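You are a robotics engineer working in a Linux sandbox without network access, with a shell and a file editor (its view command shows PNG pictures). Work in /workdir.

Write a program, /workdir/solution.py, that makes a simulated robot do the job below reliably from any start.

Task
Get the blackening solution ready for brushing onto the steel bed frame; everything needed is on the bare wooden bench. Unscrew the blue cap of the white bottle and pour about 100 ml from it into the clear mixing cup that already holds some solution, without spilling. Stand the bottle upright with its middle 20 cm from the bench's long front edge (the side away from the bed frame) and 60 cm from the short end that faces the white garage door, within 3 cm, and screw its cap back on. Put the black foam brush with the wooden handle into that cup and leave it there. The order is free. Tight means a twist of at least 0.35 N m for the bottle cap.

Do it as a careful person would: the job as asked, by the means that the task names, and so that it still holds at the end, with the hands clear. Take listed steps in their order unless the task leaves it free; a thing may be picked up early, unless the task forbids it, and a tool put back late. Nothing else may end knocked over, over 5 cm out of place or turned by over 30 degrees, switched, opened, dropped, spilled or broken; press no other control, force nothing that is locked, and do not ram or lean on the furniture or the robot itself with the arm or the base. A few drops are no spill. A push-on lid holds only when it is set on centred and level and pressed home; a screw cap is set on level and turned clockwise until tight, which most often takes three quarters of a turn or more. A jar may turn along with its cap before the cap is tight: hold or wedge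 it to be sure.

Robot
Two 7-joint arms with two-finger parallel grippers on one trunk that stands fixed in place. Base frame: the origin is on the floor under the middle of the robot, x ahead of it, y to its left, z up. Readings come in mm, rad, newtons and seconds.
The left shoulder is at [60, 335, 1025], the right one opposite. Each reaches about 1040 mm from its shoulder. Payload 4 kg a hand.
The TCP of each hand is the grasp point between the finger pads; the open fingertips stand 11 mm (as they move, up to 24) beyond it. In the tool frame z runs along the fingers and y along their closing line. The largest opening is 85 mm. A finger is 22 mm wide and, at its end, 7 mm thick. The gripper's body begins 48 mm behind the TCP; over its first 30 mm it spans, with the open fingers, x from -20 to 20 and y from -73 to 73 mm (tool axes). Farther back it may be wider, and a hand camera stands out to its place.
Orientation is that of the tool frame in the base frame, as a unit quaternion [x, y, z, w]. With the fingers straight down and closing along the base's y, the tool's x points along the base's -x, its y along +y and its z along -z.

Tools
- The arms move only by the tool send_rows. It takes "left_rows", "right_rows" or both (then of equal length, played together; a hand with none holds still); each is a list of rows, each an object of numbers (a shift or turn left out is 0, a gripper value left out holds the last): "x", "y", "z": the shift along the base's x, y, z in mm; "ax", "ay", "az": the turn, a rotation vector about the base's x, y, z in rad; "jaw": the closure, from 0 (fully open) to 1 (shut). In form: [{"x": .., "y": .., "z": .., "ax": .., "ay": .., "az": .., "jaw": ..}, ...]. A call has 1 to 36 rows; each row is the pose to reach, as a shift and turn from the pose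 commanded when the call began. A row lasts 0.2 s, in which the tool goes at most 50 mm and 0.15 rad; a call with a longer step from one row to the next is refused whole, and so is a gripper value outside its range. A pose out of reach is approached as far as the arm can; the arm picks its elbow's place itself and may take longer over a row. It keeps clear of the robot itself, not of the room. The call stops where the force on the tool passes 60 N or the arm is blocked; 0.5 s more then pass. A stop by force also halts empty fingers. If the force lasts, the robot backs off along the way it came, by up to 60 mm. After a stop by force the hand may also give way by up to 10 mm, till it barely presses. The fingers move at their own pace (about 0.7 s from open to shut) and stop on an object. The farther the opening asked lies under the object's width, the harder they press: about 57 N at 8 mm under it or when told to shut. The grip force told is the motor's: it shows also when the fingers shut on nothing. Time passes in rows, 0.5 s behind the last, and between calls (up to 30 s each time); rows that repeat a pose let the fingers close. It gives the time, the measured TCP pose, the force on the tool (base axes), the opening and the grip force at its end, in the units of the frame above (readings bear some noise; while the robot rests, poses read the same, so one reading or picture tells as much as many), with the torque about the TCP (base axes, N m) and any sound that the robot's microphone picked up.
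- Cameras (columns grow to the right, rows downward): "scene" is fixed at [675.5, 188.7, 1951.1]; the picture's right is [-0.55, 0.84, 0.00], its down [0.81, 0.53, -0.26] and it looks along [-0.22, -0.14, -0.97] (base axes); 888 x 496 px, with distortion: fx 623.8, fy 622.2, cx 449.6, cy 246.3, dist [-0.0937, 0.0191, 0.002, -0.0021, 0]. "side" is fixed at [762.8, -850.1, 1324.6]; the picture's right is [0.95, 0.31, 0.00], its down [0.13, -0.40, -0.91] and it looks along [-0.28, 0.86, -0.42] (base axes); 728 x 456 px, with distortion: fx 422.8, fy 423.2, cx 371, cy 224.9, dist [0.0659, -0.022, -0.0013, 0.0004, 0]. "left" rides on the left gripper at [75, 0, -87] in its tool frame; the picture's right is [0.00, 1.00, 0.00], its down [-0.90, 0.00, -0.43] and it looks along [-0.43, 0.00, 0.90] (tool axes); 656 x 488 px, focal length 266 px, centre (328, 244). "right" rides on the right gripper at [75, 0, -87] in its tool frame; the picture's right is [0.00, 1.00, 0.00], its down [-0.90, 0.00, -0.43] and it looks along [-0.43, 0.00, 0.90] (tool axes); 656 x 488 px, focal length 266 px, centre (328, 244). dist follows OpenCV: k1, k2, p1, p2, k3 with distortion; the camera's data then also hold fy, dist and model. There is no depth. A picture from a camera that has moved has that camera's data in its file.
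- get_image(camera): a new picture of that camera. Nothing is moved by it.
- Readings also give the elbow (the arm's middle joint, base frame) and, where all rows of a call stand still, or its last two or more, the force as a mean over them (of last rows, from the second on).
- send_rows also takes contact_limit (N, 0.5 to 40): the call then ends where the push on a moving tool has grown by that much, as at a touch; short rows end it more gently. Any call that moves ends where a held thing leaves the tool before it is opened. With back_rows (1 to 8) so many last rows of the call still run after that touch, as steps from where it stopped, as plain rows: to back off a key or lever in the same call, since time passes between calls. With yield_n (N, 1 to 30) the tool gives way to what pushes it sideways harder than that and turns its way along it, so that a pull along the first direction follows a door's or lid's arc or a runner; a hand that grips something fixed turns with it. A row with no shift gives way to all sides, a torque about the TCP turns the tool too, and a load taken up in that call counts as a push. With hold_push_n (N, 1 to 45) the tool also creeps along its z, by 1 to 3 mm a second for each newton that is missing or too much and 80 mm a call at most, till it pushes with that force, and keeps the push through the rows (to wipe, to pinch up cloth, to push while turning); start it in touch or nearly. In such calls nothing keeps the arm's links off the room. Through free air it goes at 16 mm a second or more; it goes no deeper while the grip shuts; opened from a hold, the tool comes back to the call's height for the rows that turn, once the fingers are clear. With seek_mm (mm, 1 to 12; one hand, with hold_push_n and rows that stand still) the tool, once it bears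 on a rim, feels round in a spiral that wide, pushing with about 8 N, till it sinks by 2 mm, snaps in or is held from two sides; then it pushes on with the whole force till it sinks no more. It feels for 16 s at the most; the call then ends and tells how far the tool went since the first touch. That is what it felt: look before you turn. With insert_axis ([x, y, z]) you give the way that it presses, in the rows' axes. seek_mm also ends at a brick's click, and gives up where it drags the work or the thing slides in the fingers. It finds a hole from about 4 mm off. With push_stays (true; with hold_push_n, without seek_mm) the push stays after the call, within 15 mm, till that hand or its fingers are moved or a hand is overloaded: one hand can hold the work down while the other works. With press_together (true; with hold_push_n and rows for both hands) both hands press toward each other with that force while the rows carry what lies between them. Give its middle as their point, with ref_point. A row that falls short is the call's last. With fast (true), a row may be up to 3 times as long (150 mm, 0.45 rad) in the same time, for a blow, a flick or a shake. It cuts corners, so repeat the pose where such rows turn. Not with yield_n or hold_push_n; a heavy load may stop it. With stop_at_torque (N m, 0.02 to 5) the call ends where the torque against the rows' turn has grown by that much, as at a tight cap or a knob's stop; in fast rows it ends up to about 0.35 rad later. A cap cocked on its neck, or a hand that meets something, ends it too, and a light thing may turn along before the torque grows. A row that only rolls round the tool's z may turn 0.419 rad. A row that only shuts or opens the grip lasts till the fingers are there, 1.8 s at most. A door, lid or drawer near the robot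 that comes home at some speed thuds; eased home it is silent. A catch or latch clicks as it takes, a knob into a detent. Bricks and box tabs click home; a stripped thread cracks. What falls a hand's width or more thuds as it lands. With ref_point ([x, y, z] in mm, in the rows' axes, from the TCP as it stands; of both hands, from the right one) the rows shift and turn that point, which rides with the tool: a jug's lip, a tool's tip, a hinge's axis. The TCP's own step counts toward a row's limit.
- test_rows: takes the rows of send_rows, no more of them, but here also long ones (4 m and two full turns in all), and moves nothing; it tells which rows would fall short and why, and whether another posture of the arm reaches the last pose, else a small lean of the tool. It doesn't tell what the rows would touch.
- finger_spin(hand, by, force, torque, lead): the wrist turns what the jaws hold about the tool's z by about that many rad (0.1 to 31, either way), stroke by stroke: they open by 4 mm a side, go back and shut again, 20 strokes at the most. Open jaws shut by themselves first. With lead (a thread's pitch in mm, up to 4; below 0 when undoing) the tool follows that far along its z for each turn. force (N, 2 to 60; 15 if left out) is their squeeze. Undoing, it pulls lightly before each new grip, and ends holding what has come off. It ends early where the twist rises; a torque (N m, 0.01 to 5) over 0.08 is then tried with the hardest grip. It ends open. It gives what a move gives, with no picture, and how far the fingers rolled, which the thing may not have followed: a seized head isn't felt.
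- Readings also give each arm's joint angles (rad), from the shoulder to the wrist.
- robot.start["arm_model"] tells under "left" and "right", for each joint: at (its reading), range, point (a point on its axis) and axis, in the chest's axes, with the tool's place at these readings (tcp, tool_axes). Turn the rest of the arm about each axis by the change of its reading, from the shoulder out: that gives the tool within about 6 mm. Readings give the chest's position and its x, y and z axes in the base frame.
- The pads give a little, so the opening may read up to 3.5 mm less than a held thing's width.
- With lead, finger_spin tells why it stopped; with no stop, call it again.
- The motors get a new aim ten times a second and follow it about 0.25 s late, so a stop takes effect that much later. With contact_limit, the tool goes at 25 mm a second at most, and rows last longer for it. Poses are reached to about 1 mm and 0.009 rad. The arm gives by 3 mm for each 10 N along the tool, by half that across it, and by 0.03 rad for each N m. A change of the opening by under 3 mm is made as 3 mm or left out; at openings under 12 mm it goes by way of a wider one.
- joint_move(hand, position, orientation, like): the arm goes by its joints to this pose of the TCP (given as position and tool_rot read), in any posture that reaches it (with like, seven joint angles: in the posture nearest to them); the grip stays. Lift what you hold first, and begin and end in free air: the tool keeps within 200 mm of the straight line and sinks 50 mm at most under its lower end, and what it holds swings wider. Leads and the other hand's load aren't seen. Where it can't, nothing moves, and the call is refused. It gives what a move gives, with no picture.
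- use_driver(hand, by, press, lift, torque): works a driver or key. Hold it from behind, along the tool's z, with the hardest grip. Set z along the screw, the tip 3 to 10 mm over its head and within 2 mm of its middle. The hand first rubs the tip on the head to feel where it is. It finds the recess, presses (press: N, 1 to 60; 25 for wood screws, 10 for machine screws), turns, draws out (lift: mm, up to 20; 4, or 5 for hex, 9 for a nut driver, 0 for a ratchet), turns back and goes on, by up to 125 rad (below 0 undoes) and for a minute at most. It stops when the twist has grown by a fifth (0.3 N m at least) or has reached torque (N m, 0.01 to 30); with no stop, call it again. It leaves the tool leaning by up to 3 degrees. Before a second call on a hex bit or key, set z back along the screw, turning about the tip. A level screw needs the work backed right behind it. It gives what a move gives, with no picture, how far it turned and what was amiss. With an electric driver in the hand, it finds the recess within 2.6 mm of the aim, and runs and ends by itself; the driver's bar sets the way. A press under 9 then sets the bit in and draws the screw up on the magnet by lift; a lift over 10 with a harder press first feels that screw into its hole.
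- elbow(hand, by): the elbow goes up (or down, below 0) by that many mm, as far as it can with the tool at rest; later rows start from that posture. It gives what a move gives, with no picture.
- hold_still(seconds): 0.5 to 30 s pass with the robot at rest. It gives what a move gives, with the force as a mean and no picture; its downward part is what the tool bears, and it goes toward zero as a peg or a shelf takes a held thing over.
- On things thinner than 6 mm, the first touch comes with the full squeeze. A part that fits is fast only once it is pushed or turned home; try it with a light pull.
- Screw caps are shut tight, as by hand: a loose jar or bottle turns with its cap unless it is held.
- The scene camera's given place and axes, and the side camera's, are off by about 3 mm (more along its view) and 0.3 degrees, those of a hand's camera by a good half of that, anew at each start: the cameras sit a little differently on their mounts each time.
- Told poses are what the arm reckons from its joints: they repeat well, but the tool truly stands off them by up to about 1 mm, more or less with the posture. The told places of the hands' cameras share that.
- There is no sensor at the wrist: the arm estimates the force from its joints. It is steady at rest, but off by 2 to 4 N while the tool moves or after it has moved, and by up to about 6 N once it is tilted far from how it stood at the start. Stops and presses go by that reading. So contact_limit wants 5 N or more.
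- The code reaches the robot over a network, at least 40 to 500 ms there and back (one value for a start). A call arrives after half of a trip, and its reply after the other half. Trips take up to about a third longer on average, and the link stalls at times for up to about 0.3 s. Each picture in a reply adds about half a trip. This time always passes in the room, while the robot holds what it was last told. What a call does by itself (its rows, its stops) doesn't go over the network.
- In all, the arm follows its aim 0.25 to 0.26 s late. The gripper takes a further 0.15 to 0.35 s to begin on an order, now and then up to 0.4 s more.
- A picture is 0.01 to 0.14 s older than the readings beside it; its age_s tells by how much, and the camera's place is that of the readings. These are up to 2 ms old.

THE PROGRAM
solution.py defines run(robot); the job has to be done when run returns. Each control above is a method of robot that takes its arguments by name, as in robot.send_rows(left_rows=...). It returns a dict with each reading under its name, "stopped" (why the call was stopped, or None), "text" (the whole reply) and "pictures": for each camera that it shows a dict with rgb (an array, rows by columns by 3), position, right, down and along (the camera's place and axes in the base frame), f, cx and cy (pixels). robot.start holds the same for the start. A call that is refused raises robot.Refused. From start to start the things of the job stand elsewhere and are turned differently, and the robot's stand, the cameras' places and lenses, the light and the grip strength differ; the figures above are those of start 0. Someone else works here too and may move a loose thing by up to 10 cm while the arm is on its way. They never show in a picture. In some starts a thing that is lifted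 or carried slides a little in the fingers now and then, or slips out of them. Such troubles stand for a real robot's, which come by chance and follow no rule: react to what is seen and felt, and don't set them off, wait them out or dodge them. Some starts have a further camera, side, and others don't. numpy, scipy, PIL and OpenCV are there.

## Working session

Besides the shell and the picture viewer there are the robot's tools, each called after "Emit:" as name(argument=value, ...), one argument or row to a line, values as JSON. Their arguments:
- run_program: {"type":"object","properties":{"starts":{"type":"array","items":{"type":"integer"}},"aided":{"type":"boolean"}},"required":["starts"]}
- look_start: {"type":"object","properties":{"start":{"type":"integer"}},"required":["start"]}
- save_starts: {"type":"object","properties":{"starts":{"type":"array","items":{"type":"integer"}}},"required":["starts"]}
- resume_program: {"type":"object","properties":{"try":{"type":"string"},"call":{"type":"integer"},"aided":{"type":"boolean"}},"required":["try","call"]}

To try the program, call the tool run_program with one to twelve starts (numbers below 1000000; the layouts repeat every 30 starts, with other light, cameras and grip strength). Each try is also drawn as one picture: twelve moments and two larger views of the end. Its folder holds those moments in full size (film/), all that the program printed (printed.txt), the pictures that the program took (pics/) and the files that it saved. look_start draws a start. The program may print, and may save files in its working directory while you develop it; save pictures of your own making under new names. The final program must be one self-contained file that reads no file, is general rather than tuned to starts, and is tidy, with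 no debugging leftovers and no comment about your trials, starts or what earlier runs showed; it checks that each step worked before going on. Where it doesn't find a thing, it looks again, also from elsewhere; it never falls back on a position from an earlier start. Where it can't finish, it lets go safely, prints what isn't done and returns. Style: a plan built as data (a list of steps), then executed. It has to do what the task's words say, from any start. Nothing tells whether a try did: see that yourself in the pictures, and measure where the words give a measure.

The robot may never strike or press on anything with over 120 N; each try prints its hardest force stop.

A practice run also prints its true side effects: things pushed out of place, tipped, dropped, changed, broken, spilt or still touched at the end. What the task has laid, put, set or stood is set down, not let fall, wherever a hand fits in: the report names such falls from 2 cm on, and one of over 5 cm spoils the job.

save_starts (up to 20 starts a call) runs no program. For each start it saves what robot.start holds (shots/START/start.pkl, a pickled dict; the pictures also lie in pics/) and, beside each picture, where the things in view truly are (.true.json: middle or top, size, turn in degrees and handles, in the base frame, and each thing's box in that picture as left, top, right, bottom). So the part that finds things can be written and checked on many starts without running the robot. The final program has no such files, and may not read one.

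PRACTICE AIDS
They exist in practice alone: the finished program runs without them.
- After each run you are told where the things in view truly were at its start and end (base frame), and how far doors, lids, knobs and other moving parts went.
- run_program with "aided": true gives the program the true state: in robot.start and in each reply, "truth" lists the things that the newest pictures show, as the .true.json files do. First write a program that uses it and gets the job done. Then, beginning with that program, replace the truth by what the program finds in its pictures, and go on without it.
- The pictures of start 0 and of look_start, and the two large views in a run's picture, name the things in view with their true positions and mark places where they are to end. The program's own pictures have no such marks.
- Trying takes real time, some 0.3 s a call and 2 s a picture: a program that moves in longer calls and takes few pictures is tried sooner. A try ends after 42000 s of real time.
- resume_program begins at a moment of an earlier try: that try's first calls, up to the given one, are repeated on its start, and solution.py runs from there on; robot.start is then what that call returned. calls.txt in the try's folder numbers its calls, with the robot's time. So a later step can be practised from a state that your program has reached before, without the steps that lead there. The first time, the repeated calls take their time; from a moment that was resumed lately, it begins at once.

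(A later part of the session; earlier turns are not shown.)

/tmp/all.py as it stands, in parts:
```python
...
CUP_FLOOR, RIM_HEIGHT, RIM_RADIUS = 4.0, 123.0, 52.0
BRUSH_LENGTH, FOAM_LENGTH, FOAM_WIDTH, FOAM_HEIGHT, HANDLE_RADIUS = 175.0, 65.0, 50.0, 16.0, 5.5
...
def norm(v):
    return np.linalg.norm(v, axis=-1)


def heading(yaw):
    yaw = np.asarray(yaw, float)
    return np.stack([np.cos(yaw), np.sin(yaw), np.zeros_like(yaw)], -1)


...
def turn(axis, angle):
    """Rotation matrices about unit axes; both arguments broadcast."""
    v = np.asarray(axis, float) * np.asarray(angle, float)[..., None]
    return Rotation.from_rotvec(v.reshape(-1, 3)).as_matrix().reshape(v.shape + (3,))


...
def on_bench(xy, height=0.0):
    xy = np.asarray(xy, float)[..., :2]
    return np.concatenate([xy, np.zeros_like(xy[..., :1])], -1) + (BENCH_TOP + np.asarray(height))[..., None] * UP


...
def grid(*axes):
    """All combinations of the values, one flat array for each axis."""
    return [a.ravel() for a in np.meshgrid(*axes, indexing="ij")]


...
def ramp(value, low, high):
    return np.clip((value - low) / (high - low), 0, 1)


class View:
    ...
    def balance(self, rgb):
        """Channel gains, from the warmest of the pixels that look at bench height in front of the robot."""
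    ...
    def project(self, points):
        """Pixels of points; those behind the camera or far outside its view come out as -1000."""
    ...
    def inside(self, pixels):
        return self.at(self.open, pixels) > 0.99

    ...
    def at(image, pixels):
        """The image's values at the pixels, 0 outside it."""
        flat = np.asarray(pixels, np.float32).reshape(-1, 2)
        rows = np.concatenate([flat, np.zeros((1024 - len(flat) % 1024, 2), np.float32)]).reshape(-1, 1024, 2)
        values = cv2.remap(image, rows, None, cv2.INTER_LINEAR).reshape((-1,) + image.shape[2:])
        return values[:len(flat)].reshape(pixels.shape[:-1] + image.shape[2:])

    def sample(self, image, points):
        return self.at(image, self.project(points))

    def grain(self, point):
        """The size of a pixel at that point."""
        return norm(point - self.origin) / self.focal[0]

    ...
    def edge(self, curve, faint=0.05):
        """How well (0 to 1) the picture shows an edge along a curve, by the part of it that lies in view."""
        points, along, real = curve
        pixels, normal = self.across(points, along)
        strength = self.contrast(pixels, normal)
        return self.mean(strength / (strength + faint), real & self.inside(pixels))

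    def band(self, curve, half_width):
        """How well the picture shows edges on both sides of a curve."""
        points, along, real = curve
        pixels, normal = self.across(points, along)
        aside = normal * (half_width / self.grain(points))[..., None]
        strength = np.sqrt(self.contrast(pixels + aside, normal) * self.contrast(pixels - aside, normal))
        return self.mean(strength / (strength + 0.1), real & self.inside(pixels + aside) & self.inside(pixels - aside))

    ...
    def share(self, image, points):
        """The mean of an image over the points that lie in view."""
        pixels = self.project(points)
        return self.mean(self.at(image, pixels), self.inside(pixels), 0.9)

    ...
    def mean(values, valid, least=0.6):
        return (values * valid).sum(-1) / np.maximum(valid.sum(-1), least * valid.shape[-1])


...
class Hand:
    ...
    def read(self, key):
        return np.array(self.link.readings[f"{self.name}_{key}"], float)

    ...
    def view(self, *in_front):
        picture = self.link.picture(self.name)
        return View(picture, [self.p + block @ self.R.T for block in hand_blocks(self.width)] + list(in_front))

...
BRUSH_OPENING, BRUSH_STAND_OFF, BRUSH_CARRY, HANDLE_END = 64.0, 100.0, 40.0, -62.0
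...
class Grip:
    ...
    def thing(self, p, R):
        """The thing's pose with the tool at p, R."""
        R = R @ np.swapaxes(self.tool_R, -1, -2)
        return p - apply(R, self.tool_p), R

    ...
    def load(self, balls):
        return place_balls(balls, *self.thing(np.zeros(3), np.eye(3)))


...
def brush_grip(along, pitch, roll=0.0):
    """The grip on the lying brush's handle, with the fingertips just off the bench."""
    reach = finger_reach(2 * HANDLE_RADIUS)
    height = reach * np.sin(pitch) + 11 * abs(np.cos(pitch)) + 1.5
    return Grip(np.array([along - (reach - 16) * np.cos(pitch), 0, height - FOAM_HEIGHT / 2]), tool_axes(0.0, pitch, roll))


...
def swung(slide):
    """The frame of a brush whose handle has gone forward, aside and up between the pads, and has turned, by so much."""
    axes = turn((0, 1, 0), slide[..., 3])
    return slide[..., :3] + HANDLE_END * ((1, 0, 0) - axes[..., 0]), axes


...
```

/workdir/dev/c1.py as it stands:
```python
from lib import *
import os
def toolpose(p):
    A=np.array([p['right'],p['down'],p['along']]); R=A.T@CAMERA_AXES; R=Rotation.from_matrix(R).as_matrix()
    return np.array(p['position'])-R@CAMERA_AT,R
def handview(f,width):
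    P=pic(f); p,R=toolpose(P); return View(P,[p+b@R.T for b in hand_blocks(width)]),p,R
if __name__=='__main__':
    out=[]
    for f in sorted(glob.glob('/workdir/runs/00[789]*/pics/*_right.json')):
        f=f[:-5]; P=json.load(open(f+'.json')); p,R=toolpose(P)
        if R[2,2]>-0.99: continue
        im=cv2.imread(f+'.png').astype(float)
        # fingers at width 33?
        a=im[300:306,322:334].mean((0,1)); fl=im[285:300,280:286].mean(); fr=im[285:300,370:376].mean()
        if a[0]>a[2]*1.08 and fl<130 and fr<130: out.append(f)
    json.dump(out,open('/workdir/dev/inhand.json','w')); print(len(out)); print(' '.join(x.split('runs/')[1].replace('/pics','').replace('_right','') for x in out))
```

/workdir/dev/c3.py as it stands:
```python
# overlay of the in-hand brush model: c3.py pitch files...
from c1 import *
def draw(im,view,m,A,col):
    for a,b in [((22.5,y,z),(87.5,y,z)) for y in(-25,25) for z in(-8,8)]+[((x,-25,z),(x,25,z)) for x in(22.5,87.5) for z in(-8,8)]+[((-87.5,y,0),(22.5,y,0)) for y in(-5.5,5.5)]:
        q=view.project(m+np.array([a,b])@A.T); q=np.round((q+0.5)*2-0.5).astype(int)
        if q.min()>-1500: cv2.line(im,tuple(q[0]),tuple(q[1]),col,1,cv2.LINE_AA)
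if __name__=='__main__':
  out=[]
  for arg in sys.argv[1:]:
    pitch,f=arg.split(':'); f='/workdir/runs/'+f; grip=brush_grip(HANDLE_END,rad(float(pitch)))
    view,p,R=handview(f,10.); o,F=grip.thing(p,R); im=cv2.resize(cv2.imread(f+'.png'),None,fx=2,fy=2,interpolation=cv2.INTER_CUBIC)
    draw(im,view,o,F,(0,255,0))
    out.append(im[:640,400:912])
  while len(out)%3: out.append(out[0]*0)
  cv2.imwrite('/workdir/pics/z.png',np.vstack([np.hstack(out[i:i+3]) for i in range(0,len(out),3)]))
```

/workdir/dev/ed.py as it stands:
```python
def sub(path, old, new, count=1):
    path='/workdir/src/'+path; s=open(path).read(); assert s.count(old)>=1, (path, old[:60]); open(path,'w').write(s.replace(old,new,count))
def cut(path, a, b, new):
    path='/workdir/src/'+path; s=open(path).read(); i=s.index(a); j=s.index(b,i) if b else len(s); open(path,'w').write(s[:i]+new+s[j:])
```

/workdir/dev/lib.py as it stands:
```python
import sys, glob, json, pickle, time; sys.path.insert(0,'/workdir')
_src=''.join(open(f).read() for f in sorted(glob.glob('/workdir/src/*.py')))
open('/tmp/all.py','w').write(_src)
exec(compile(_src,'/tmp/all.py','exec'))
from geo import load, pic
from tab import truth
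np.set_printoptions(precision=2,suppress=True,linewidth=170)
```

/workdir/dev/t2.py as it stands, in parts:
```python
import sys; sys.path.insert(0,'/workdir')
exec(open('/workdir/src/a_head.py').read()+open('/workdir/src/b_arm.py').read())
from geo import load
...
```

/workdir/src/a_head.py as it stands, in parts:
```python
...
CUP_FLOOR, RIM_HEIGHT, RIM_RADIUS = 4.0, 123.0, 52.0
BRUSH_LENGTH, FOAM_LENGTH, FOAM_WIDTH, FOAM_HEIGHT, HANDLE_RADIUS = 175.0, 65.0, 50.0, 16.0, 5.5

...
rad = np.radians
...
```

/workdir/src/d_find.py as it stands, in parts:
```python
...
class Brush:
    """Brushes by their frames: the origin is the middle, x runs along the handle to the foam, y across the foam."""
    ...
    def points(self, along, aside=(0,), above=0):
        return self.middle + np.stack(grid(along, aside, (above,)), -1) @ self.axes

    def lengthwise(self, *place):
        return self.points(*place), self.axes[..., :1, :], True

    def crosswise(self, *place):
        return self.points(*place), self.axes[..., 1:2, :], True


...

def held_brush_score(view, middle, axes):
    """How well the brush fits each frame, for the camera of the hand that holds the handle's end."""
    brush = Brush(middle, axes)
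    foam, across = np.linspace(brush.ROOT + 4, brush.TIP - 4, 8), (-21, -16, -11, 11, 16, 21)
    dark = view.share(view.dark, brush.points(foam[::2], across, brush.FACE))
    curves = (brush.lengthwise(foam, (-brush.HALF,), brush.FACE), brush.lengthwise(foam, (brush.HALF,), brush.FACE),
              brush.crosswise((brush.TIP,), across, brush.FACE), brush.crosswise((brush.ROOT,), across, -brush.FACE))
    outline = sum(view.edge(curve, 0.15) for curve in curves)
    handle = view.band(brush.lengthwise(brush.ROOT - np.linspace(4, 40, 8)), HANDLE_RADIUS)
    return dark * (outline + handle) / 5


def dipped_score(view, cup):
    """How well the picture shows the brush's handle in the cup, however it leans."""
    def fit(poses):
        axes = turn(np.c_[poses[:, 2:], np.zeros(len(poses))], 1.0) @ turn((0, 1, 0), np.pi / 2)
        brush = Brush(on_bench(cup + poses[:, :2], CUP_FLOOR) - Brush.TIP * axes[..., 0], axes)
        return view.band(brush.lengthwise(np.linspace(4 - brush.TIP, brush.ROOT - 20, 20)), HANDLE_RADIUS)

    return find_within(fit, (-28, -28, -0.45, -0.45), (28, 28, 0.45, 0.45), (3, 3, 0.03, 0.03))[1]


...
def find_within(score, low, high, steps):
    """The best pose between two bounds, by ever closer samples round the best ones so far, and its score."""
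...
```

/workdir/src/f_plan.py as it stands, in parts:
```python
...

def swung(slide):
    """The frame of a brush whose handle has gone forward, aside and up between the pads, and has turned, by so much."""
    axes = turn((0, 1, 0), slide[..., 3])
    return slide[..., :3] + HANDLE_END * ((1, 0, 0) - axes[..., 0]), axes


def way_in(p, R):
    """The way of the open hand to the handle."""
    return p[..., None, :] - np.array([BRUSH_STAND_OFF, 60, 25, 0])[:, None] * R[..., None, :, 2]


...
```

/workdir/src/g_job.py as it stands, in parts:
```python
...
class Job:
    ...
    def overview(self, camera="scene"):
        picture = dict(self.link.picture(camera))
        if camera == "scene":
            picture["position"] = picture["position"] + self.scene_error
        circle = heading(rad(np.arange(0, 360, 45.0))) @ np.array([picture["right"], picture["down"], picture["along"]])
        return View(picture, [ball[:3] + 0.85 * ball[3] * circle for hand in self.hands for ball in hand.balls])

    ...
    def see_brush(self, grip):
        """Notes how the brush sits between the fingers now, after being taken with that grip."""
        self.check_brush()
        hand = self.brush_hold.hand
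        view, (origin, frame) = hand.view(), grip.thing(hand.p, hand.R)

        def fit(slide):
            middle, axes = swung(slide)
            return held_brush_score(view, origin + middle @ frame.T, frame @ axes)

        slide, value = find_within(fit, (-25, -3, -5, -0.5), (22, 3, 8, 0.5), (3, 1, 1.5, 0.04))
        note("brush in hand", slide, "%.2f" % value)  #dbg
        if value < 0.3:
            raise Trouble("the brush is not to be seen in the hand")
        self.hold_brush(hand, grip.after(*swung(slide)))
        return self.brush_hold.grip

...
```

View /workdir/pics/z.png

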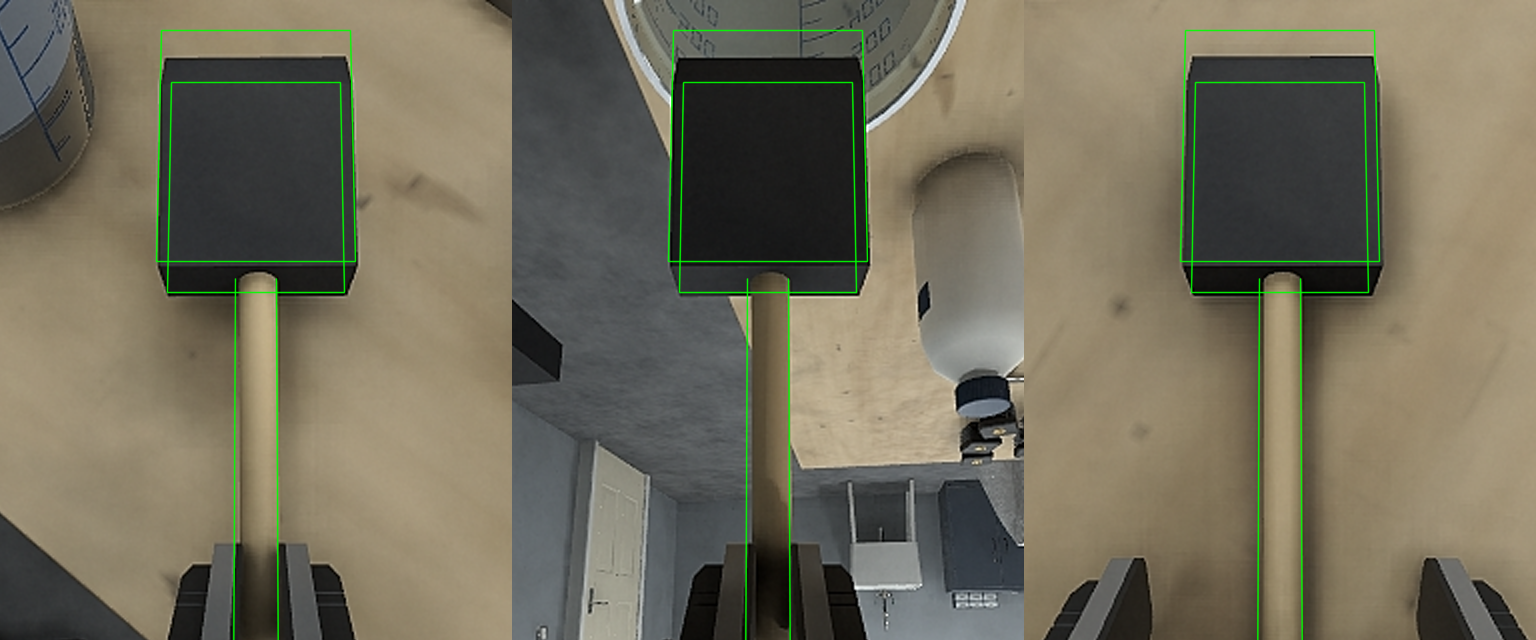

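```bash
cd /workdir/dev && python3 - <<'E'
from c1 import *
for f in ('015_start13/pics/077_left','015_start13/pics/079_left','015_start25/pics/080_left'):
    f='/workdir/runs/'+f; view,p,R=handview(f,10.); P=pic(f); rgb=np.asarray(P['rgb'],np.float32)
    print(rgb[90,328],view.balance(cv2.GaussianBlur(rgb,(0,0),0.7)),view.light[90,328],view.warmth[90,328],view.dark[90,328])
E
```

```text
[52. 54. 55.] [1.31 1.24 1.17] 65.746086 0.017912563 1.0
[28. 27. 27.] [1.03 1.   1.43] 31.426138 -0.07869085 0.0
[29. 29. 29.] [0.96 0.92 0.84] 25.435379 0.03548804 1.0
```

```bash
cd /workdir/dev && python3 - <<'E'
from ed import *
cut('d_find.py','def held_brush_score','def dipped_score','''def held_brush_score(view, middle, axes):
    """How well the brush fits each frame, for the camera of the hand that holds the handle's end."""
    brush = Brush(middle, axes)
    flat, across = np.linspace(brush.ROOT + 3, brush.TIP - 14, 8), (-21, -16, -11, 11, 16, 21)
    handle = brush.lengthwise(brush.ROOT - np.linspace(4, 40, 8))
    pixels = view.project(brush.points(flat[::2], across, brush.FACE))
    darker = view.share(view.tone, handle[0])[..., None] - view.at(view.tone, pixels)
    curves = (brush.lengthwise(flat, (-brush.HALF,), brush.FACE), brush.lengthwise(flat, (brush.HALF,), brush.FACE),
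              brush.crosswise((brush.TIP,), across), brush.crosswise((brush.ROOT,), across, -brush.FACE))
    outline = sum(view.edge(curve, 0.1) for curve in curves) + view.band(handle, HANDLE_RADIUS)
    return view.mean(ramp(darker, 0.15, 0.45), view.inside(pixels)) * outline / 5


''')
sub('a_head.py','175.0, 65.0, 50.0, 16.0, 5.5','175.0, 65.0, 50.0, 16.0, 5.5')
E
cat > c4.py <<'E'
from c3 import *
import re
def fitit(f,pitch,rng=((-25,-3,-5,-0.5),(22,3,8,0.8))):
    grip=brush_grip(HANDLE_END,rad(pitch)); view,p,R=handview(f,10.); o,F=grip.thing(p,R)
    def pose(s): m,A=swung(s); return o+m@F.T,F@A
    s,v=find_within(lambda s:held_brush_score(view,*pose(s)),*rng,(3,1,1.5,0.04))
    m,A=swung(s); return s,v,m+55*A[:,0]-(55,0,0),view,pose(s)
if __name__=='__main__':
  out=[]
  for arg in sys.argv[1:]:
    pitch,f=arg.split(':'); f='/workdir/runs/'+f; s,v,d,view,ps=fitit(f,float(pitch)); print(arg,s,'%.2f'%v,'foam off',d)
    im=cv2.resize(cv2.imread(f+'.png'),None,fx=2,fy=2,interpolation=cv2.INTER_CUBIC); draw(im,view,*ps,(0,255,0)); out.append(im[:480,456:856])
  while len(out)%4: out.append(out[0]*0)
  cv2.imwrite('/workdir/pics/z.png',np.vstack([np.hstack(out[i:i+4]) for i in range(0,len(out),4)]))
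E
for s in 0 7 12; do ls ../runs/015_start$s/pics/*_{left,right}.png | xargs -n1 basename | tail -7 | tr '\n' ' '; echo; done; python3 c4.py 58:015_start13/pics/0{77,79}_left 58:015_start25/pics/0{78,80,87}_left 42:015_start2/pics/0{78,80,87}_left
```

```text
090_left.png 099_left.png 101_left.png 108_left.png 111_left.png 118_left.png 124_right.png 
093_right.png 099_right.png 101_right.png 108_right.png 111_right.png 120_left.png 128_right.png 
125_left.png 131_left.png 133_left.png 139_left.png 142_left.png 149_left.png 153_right.png 
58:015_start13/pics/077_left [-0.65 -0.34 -2.49 -0.02] 0.72 foam off [-0.69 -0.34  0.25]
58:015_start13/pics/079_left [-0.98 -0.43 -4.44 -0.04] 0.77 foam off [-1.07 -0.43  0.07]
58:015_start25/pics/078_left [ 1.46  0.75 -5.54 -0.02] 0.73 foam off [ 1.43  0.75 -2.73]
58:015_start25/pics/080_left [ 1.42  0.75 -5.3   0.05] 0.79 foam off [  1.27   0.75 -11.16]
58:015_start25/pics/087_left [-17.1   -4.7    2.38  -0.14] 0.17 foam off [-18.28  -4.7   18.96]
42:015_start2/pics/078_left [ 3.94 -0.49 -5.35 -0.03] 0.68 foam off [ 3.9  -0.49 -1.97]
42:015_start2/pics/080_left [ 4.17 -0.47 -5.95 -0.03] 0.70 foam off [ 4.11 -0.47 -2.21]
42:015_start2/pics/087_left [ 2.71 -0.57 10.32  0.12] 0.60 foam off [ 1.92 -0.57 -3.24]
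```

```bash
cd /workdir/dev && python3 - <<'E'
from ed import *
cut('f_plan.py','def swung','def way_in','''def swung(slide):
    """The frame of a brush whose handle has gone forward and aside between the pads, and has turned, by so much."""
    axes = turn((0, 1, 0), slide[..., 2])
    return slide * (1, 1, 0) + HANDLE_END * ((1, 0, 0) - axes[..., 0]), axes


''')
sub('g_job.py','find_within(fit, (-25, -3, -5, -0.5), (22, 3, 8, 0.5), (3, 1, 1.5, 0.04))','find_within(fit, (-28, -4, -0.4), (24, 4, 0.7), (3, 1, 0.03))')
E
sed -i 's/rng=((-25,-3,-5,-0.5),(22,3,8,0.8))/rng=((-28,-4,-0.4),(24,4,0.7))/; s/(3,1,1.5,0.04)/(3,1,0.03)/' c4.py
python3 c4.py 58:015_start13/pics/0{77,79}_left 58:015_start25/pics/0{78,80}_left 42:015_start2/pics/0{78,80}_left 58:015_start0/pics/{099,101}_left 58:015_start7/pics/{099,101}_right 58:015_start12/pics/{131,133}_left
```

```text
58:015_start13/pics/077_left [-1.06 -0.37 -0.01] 0.72 foam off [-1.06 -0.37  0.75]
58:015_start13/pics/079_left [-0.98 -0.43 -0.  ] 0.77 foam off [-0.98 -0.43  0.58]
58:015_start25/pics/078_left [0.37 0.72 0.01] 0.71 foam off [ 0.37  0.72 -1.01]
58:015_start25/pics/080_left [0.76 0.62 0.08] 0.76 foam off [ 0.39  0.62 -9.29]
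42:015_start2/pics/078_left [ 2.   -0.48  0.  ] 0.66 foam off [ 2.   -0.48 -0.14]
42:015_start2/pics/080_left [ 2.22 -0.53  0.  ] 0.67 foam off [ 2.22 -0.53 -0.35]
58:015_start0/pics/099_left [ 0.21 -0.03 -0.  ] 0.62 foam off [ 0.21 -0.03  0.56]
58:015_start0/pics/101_left [0.04 1.99 0.13] 0.71 foam off [ -0.91   1.99 -14.88]
58:015_start7/pics/099_right [3.85 0.9  0.03] 0.62 foam off [ 3.8   0.9  -3.45]
58:015_start7/pics/101_right [3.96 0.79 0.03] 0.65 foam off [ 3.9   0.79 -3.76]
58:015_start12/pics/131_left [0.29 0.63 0.14] 0.70 foam off [ -0.92   0.63 -16.73]
58:015_start12/pics/133_left [0.66 0.65 0.15] 0.77 foam off [ -0.64   0.65 -17.4 ]
```

View /workdir/pics/z.png

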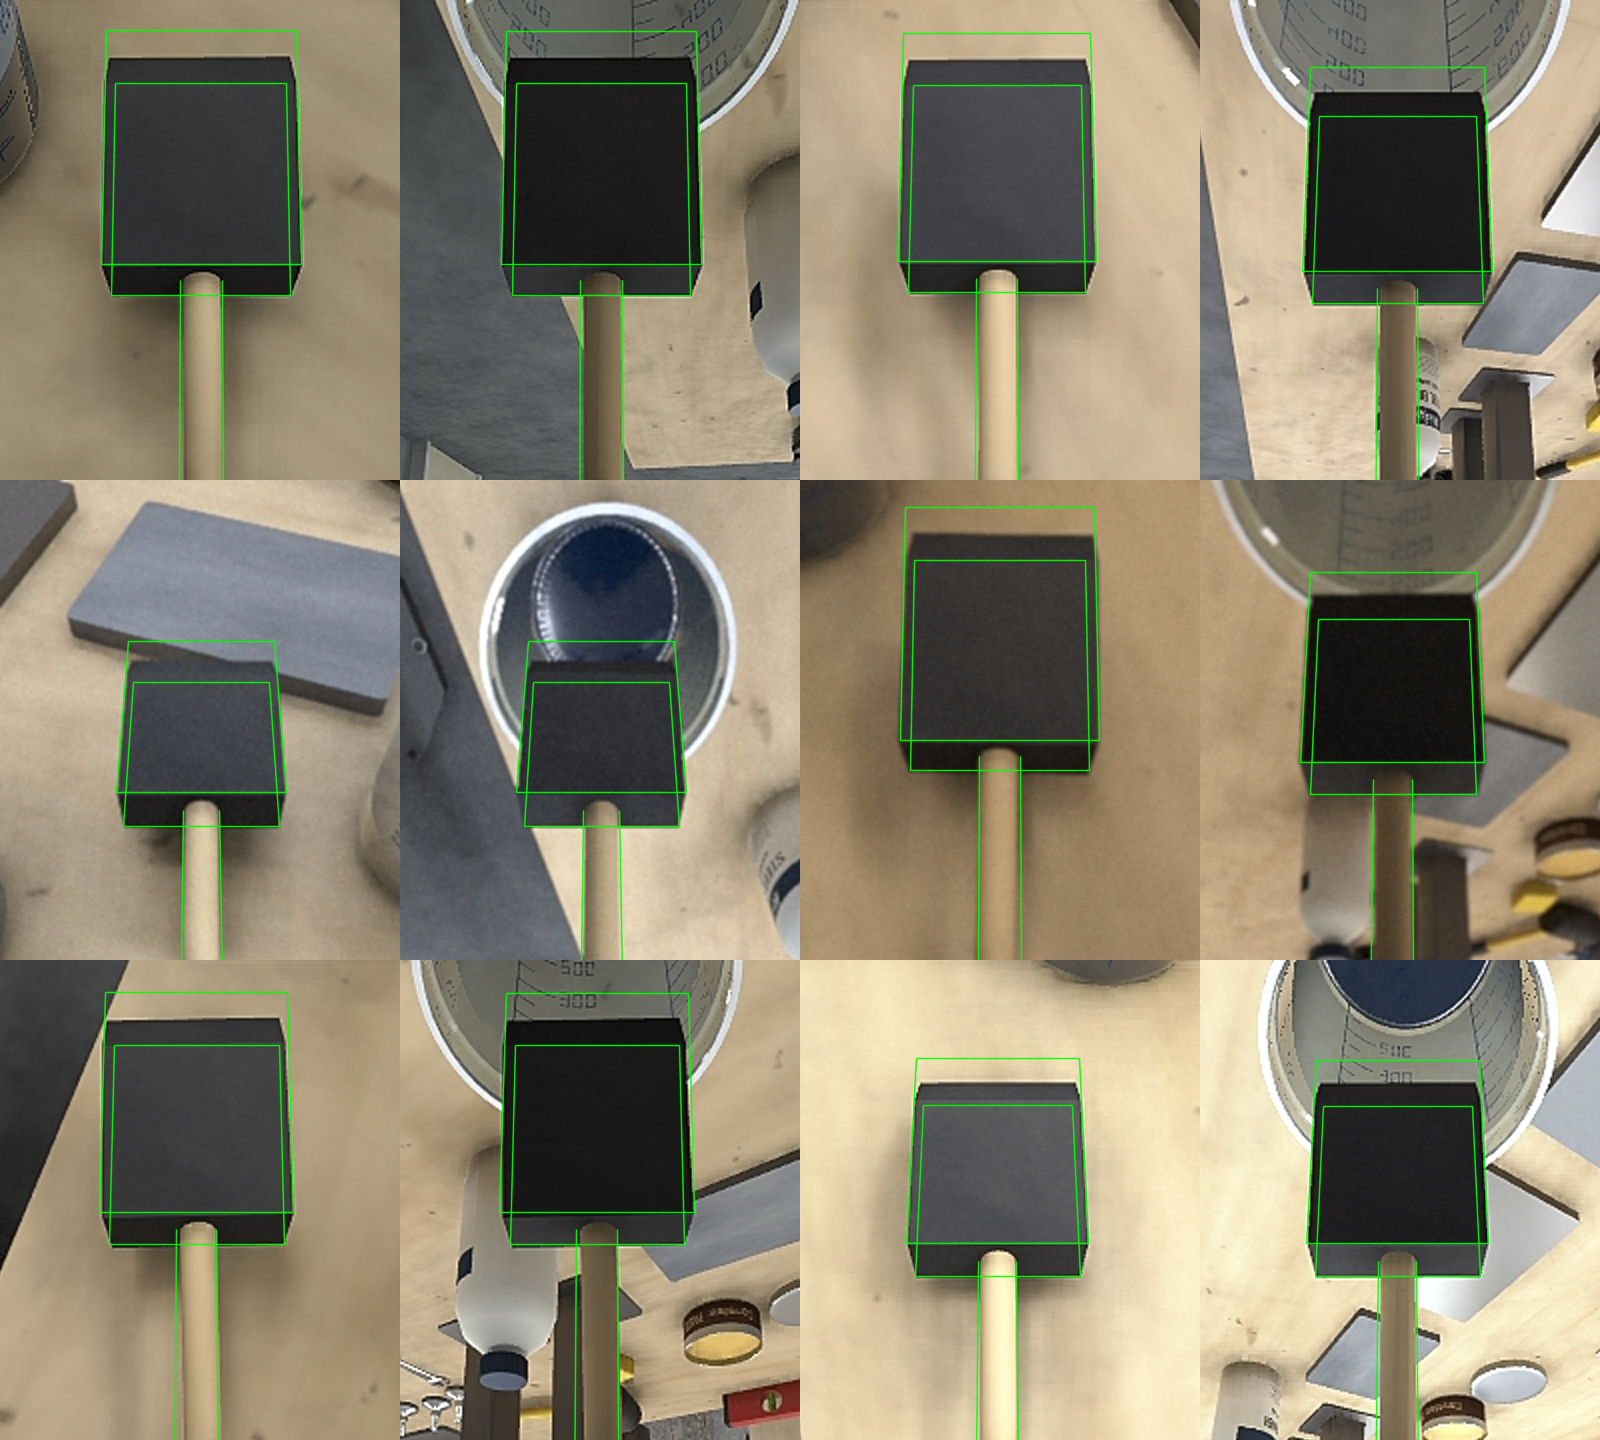

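```bash
cd /workdir/dev && cat > c5.py <<'E'
from c1 import *
import re
def cupviews(pattern='01[5-9]_start*'):
    L=[]
    for d in sorted(glob.glob('/workdir/runs/'+pattern)):
        cups=[np.array(m.split(),float) for m in re.findall(r'cup close \[(.*?)\] [\d.]+\nin cup',open(d+'/notes.txt').read())]
        fs=sorted(f[:-4] for f in glob.glob(d+'/pics/*.png') if 'left' in f or 'right' in f)
        if cups: L+=list(zip(fs[-len(cups):],cups))
    return L
def crop(f,view,cup,half=80):
    c=np.round(view.project(on_bench(cup,95))).astype(int); im=cv2.copyMakeBorder(cv2.imread(f+'.png'),half,half,half,half,cv2.BORDER_CONSTANT)
    return cv2.resize(im[c[1]:c[1]+2*half,c[0]:c[0]+2*half],None,fx=2,fy=2,interpolation=cv2.INTER_CUBIC),c-half
def sheet(out,n=5):
    while len(out)%n: out.append(out[0]*0)
    cv2.imwrite('/workdir/pics/z.png',np.vstack([np.hstack(out[i:i+n]) for i in range(0,len(out),n)]))
if __name__=='__main__':
    out=[]
    for f,cup in cupviews():
        view,p,R=handview(f,64.); out.append(crop(f,view,cup)[0]); print(f,view.origin-on_bench(cup))
    sheet(out)
E
python3 c5.py
```

```text
/workdir/runs/015_start0/pics/118_left [ -16.47 -125.52  321.2 ]
/workdir/runs/015_start0/pics/124_right [-72.93 -96.25 320.1 ]
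/workdir/runs/015_start12/pics/149_left [-109.18   67.18  322.1 ]
/workdir/runs/015_start12/pics/153_right [ -99.42 -109.83  305.1 ]
/workdir/runs/015_start2/pics/098_left [-63.22 108.92 320.2 ]
/workdir/runs/015_start2/pics/104_right [  17.72 -119.71  320.1 ]
/workdir/runs/015_start25/pics/097_left [-119.32  -39.91  321.2 ]
/workdir/runs/015_start25/pics/102_right [ -44.86 -118.42  320.4 ]
/workdir/runs/015_start7/pics/120_left [-119.93  -28.47  321.5 ]
/workdir/runs/015_start7/pics/128_right [-91.34 -74.28 320.5 ]
```

View /workdir/pics/z.png

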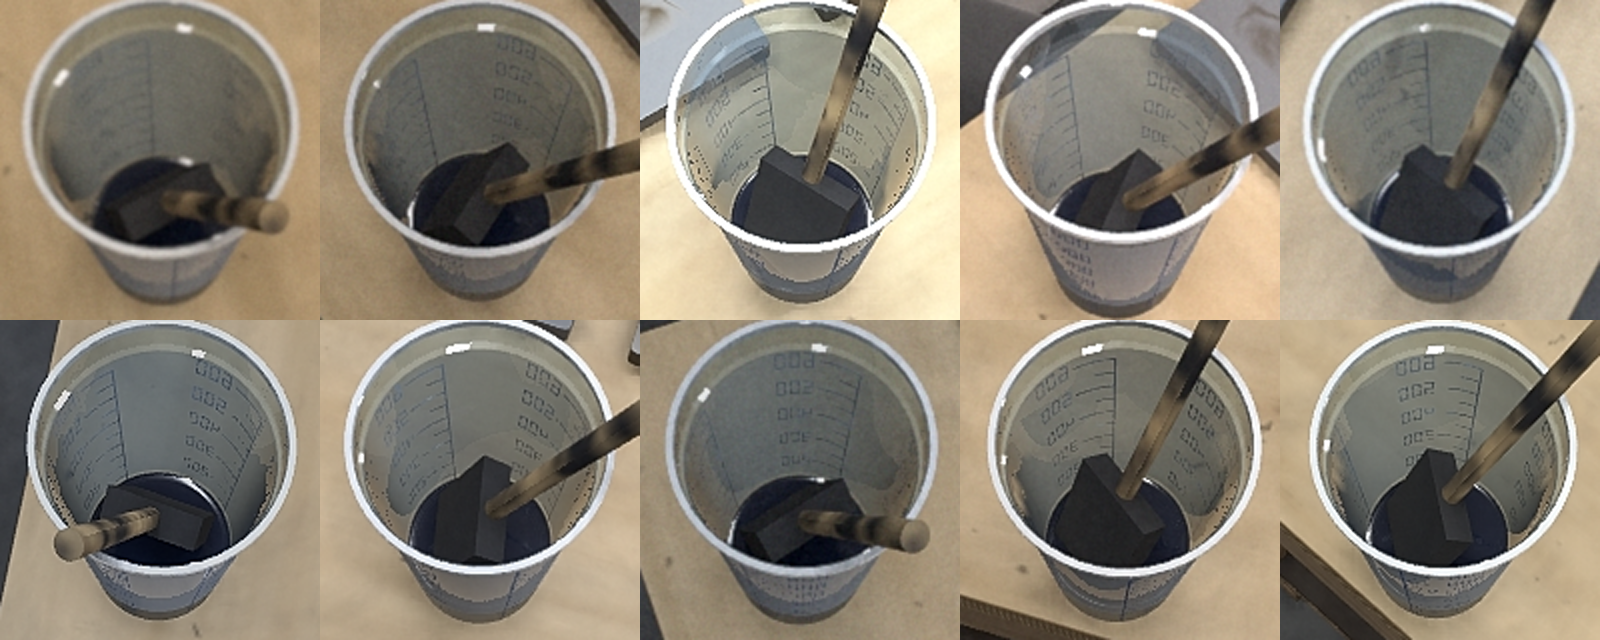

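```bash
cd /workdir/dev && cat > c6.py <<'E'
from c5 import *
def negatives():
    L=[]
    for d in sorted(glob.glob('/workdir/runs/0[01][09]_start*')):
        if not os.path.exists(d+'/notes.txt'): continue
        m=re.findall(r'cup close \[(.*?)\]',open(d+'/notes.txt').read())
        if not m: continue
        cup=np.array(m[-1].split(),float); fs=[]
        for f in sorted(glob.glob(d+'/pics/*_right.json')):
            P=json.load(open(f)); e=np.array(P['position'])-on_bench(cup)
            if norm(e[:2])<230 and 230<e[2]<420 and np.dot(P['along'],-e/norm(e))>0.7: fs.append(f[:-5])
        if len(fs)>8: L+=[(fs[0],cup)]
    return L
def dipped(view,cup):
    def frames(poses):
        axes = turn(np.c_[poses[:, 2:], np.zeros(len(poses))], 1.0) @ turn((0, 1, 0), np.pi / 2)
        return on_bench(cup + poses[:, :2], CUP_FLOOR) - Brush.TIP * axes[..., 0], axes
    def fit(poses):
        brush = Brush(*frames(poses))
        handle = brush.lengthwise(np.linspace(4 - brush.TIP, brush.ROOT - 8, 20))
        ends = view.project(handle[0][:, [0, -1]])
        length = norm(ends[:, 0] - ends[:, 1]) * view.grain(handle[0][:, 10])
        inside = ramp(norm(handle[0][:, 10:, :2] - cup).max(1), RIM_RADIUS, RIM_RADIUS - 5) * ramp(norm(poses[:, :2]), 36, 30)
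        return view.band(handle, HANDLE_RADIUS) * ramp(length, 20, 40) * inside
    p,v=find_within(fit, (-28, -28, -0.45, -0.45), (28, 28, 0.45, 0.45), (3, 3, 0.03, 0.03))
    return p,v,frames(p[None])
if __name__=='__main__':
    out=[]
    for name,L in (('pos',cupviews()),('neg',negatives())):
        for f,cup in L:
            view,p,R=handview(f,64.); s,v,(m,A)=dipped(view,cup); print(name,f[14:],s,'%.2f'%v)
            im,o=crop(f,view,cup); q=np.round((view.project(m+np.array([-87,22.])[:,None]*A[0][:,0])-o+0.5)*2).astype(int); cv2.line(im,tuple(q[0]),tuple(q[1]),(0,255,0),1); cv2.putText(im,'%.2f'%v,(5,20),0,0.7,(0,0,255),2); out.append(cv2.resize(im,(220,220)))
    sheet(out,7)
E
python3 c6.py
```

```text
pos 015_start0/pics/118_left [-27.08  -3.34   0.32   0.27] 0.68
pos 015_start0/pics/124_right [ 5.48 23.89  0.48  0.1 ] 0.67
pos 015_start12/pics/149_left [7.59 3.2  0.25 0.  ] 0.65
pos 015_start12/pics/153_right [ 7.51 11.81  0.43 -0.1 ] 0.70
pos 015_start2/pics/098_left [ 8.46 11.45  0.3  -0.17] 0.61
pos 015_start2/pics/104_right [29.71  0.56  0.34 -0.28] 0.70
pos 015_start25/pics/097_left [27.85  5.05  0.36 -0.14] 0.68
pos 015_start25/pics/102_right [-24.61   2.65   0.37   0.18] 0.70
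pos 015_start7/pics/120_left [ 1.18 14.52  0.23  0.22] 0.67
pos 015_start7/pics/128_right [20.47 19.22  0.28  0.14] 0.68
neg 009_start12/pics/074_right [22.48  2.33  0.27 -0.39] 0.47
neg 009_start13/pics/072_right [ 15.02 -13.24   0.24  -0.22] 0.52
neg 009_start14/pics/059_right [ 17.4  -24.21   0.16  -0.24] 0.49
neg 009_start15/pics/073_right [  9.77 -19.73   0.02  -0.37] 0.54
neg 009_start16/pics/074_right [-25.7  -11.55   0.23   0.33] 0.54
neg 009_start17/pics/071_right [ 18.27 -16.29   0.16  -0.33] 0.53
neg 009_start19/pics/060_right [ 17.7  -23.85   0.03  -0.41] 0.53
neg 009_start20/pics/073_right [ 25.96 -14.73   0.22  -0.29] 0.53
neg 009_start21/pics/072_right [  1.81 -18.74   0.1   -0.26] 0.45
neg 009_start22/pics/073_right [-18.66  -6.53   0.3    0.11] 0.49
neg 009_start23/pics/074_right [ 19.09 -19.11   0.14  -0.35] 0.53
neg 010_start10/pics/072_right [ 10.45 -21.65   0.07  -0.33] 0.50
neg 010_start12/pics/074_right [22.8   2.9   0.27 -0.4 ] 0.46
neg 010_start18/pics/075_right [  3.73 -20.13   0.12  -0.25] 0.57
neg 010_start2/pics/070_right [ 19.8  -12.32   0.25  -0.24] 0.52
neg 010_start24/pics/073_right [ 13.02 -18.08   0.06  -0.38] 0.54
neg 010_start25/pics/073_right [ 22.23 -19.9    0.12  -0.38] 0.58
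neg 010_start26/pics/025_right [-29.75   3.37  -0.05  -0.12] 0.49
neg 010_start27/pics/073_right [  8.36 -13.92   0.15  -0.31] 0.53
neg 010_start28/pics/072_right [ 17.82 -11.24   0.2   -0.33] 0.52
neg 010_start29/pics/072_right [ 10.52 -17.52   0.    -0.4 ] 0.48
neg 010_start3/pics/074_right [28.65 -8.55  0.21 -0.43] 0.55
neg 010_start5/pics/073_right [ 15.34 -15.25   0.11  -0.38] 0.52
```

View /workdir/pics/z.png

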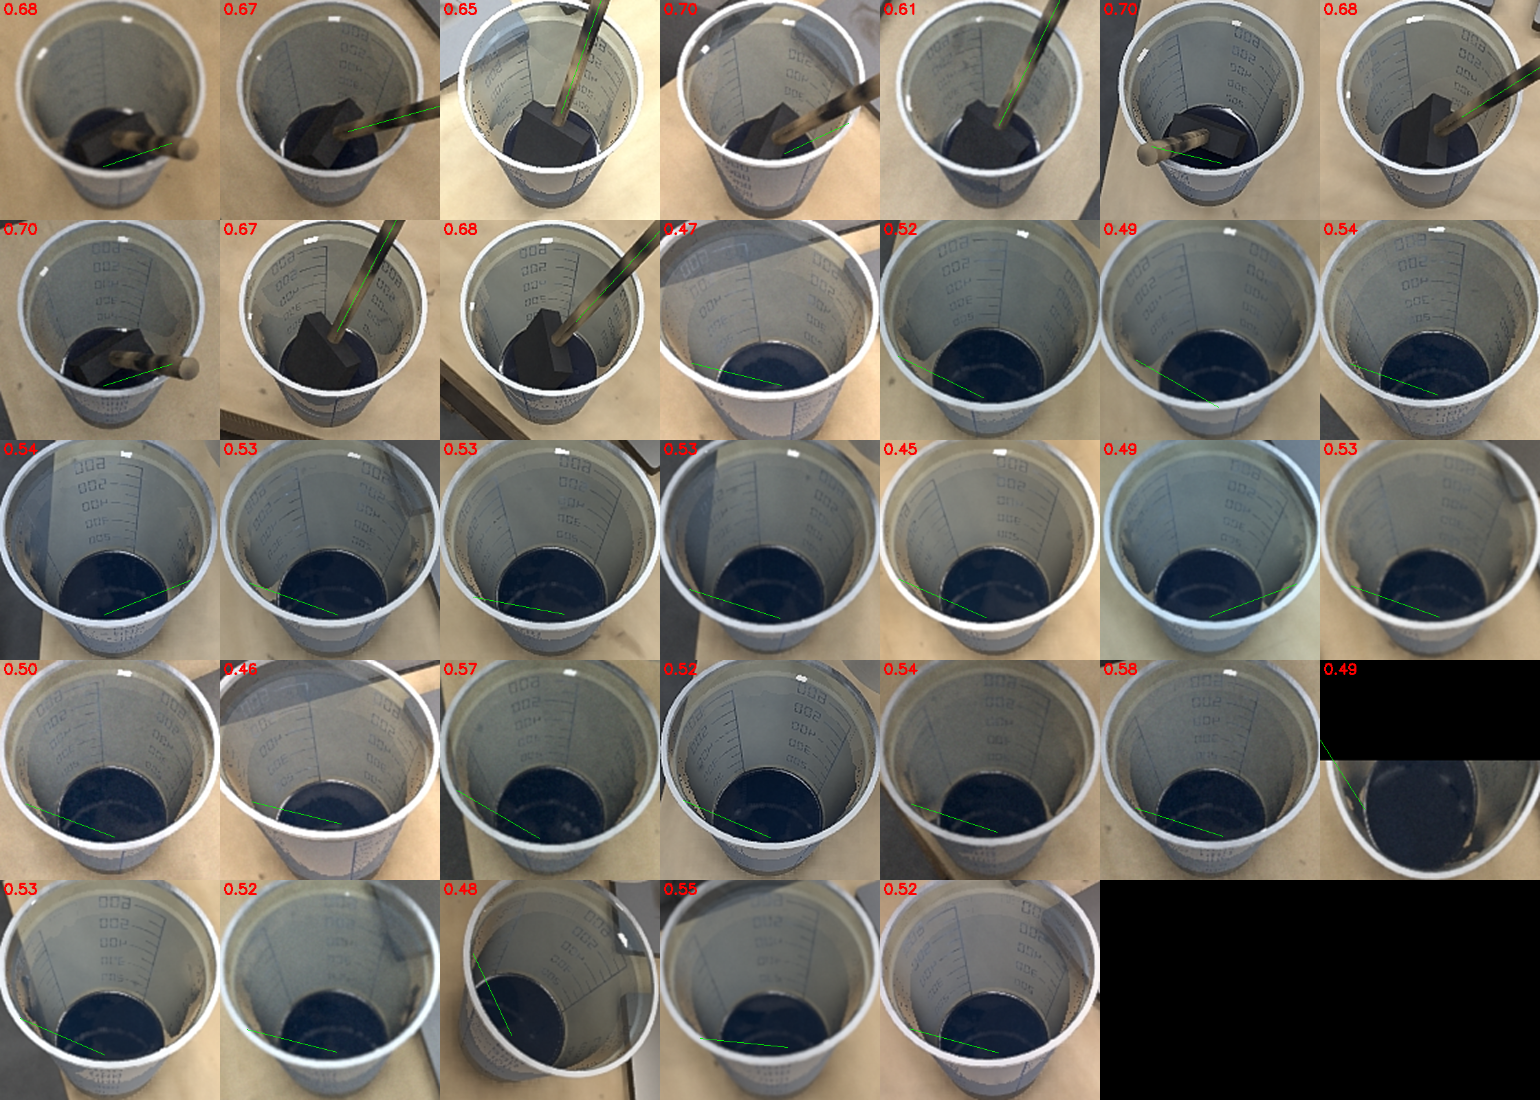

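```bash
cd /workdir/dev && cat > c7.py <<'E'
from c6 import *
def dip2(view,cup):
    spots=on_bench(cup+np.stack(grid(*[np.arange(-24,25,3.0)]*2),-1),FOAM_LENGTH)
    patch=np.vstack([r*heading(rad(np.arange(0,360,45.0))) for r in (3,7)])
    v=view.share(view.dark*ramp(view.light,80,60),spots[:,None]+patch); return v.max(),spots[np.argmax(v)],np.mean(view.sample(view.dark*ramp(view.light,80,60),spots))
out=[]
for name,L in (('pos',cupviews()),('neg',negatives())):
    for f,cup in L:
        view,p,R=handview(f,64.); v,at,m=dip2(view,cup); print(name,f[14:],'%.2f mean %.2f'%(v,m),'light %.0f warmth %.3f'%(view.sample(view.light,at),view.sample(view.warmth,at)))
        im,o=crop(f,view,cup); d=np.pad(view.dark,80)[o[1]+80:o[1]+240,o[0]+80:o[0]+240]; out.append(cv2.resize(np.dstack([np.uint8(d*255)]*3),(220,220)))
sheet(out,7)
E
python3 c7.py
```

```text
pos 015_start0/pics/118_left 1.00 mean 0.51 light 50 warmth 0.014
pos 015_start0/pics/124_right 1.00 mean 0.58 light 32 warmth 0.013
pos 015_start12/pics/149_left 1.00 mean 0.77 light 43 warmth 0.025
pos 015_start12/pics/153_right 1.00 mean 0.45 light 37 warmth 0.014
pos 015_start2/pics/098_left 1.00 mean 0.74 light 50 warmth 0.005
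pos 015_start2/pics/104_right 1.00 mean 0.41 light 52 warmth 0.003
pos 015_start25/pics/097_left 1.00 mean 0.68 light 38 warmth 0.009
pos 015_start25/pics/102_right 1.00 mean 0.53 light 52 warmth 0.002
pos 015_start7/pics/120_left 1.00 mean 0.79 light 35 warmth 0.011
pos 015_start7/pics/128_right 1.00 mean 0.74 light 35 warmth 0.006
neg 009_start12/pics/074_right 0.10 mean 0.01 light 48 warmth -0.108
neg 009_start13/pics/072_right 0.13 mean 0.01 light 99 warmth 0.035
neg 009_start14/pics/059_right 0.15 mean 0.01 light 26 warmth -0.254
neg 009_start15/pics/073_right 0.26 mean 0.02 light 92 warmth 0.046
neg 009_start16/pics/074_right 0.09 mean 0.01 light 112 warmth 0.050
neg 009_start17/pics/071_right 0.12 mean 0.01 light 61 warmth -0.008
neg 009_start19/pics/060_right 0.23 mean 0.02 light 91 warmth 0.037
neg 009_start20/pics/073_right 0.13 mean 0.01 light 32 warmth -0.193
neg 009_start21/pics/072_right 0.24 mean 0.01 light 38 warmth -0.158
neg 009_start22/pics/073_right 0.19 mean 0.01 light 44 warmth -0.082
neg 009_start23/pics/074_right 0.14 mean 0.01 light 30 warmth -0.195
neg 010_start10/pics/072_right 0.27 mean 0.01 light 43 warmth -0.114
neg 010_start12/pics/074_right 0.11 mean 0.02 light 111 warmth 0.062
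neg 010_start18/pics/075_right 0.14 mean 0.01 light 31 warmth -0.229
neg 010_start2/pics/070_right 0.16 mean 0.02 light 27 warmth -0.223
neg 010_start24/pics/073_right 0.34 mean 0.02 light 86 warmth 0.054
neg 010_start25/pics/073_right 0.23 mean 0.01 light 33 warmth -0.179
neg 010_start26/pics/025_right 0.24 mean 0.01 light 39 warmth -0.098
neg 010_start27/pics/073_right 0.15 mean 0.01 light 33 warmth -0.169
neg 010_start28/pics/072_right 0.15 mean 0.01 light 33 warmth -0.174
neg 010_start29/pics/072_right 0.17 mean 0.02 light 44 warmth -0.109
neg 010_start3/pics/074_right 0.15 mean 0.02 light 37 warmth -0.138
neg 010_start5/pics/073_right 0.18 mean 0.01 light 45 warmth -0.064
```

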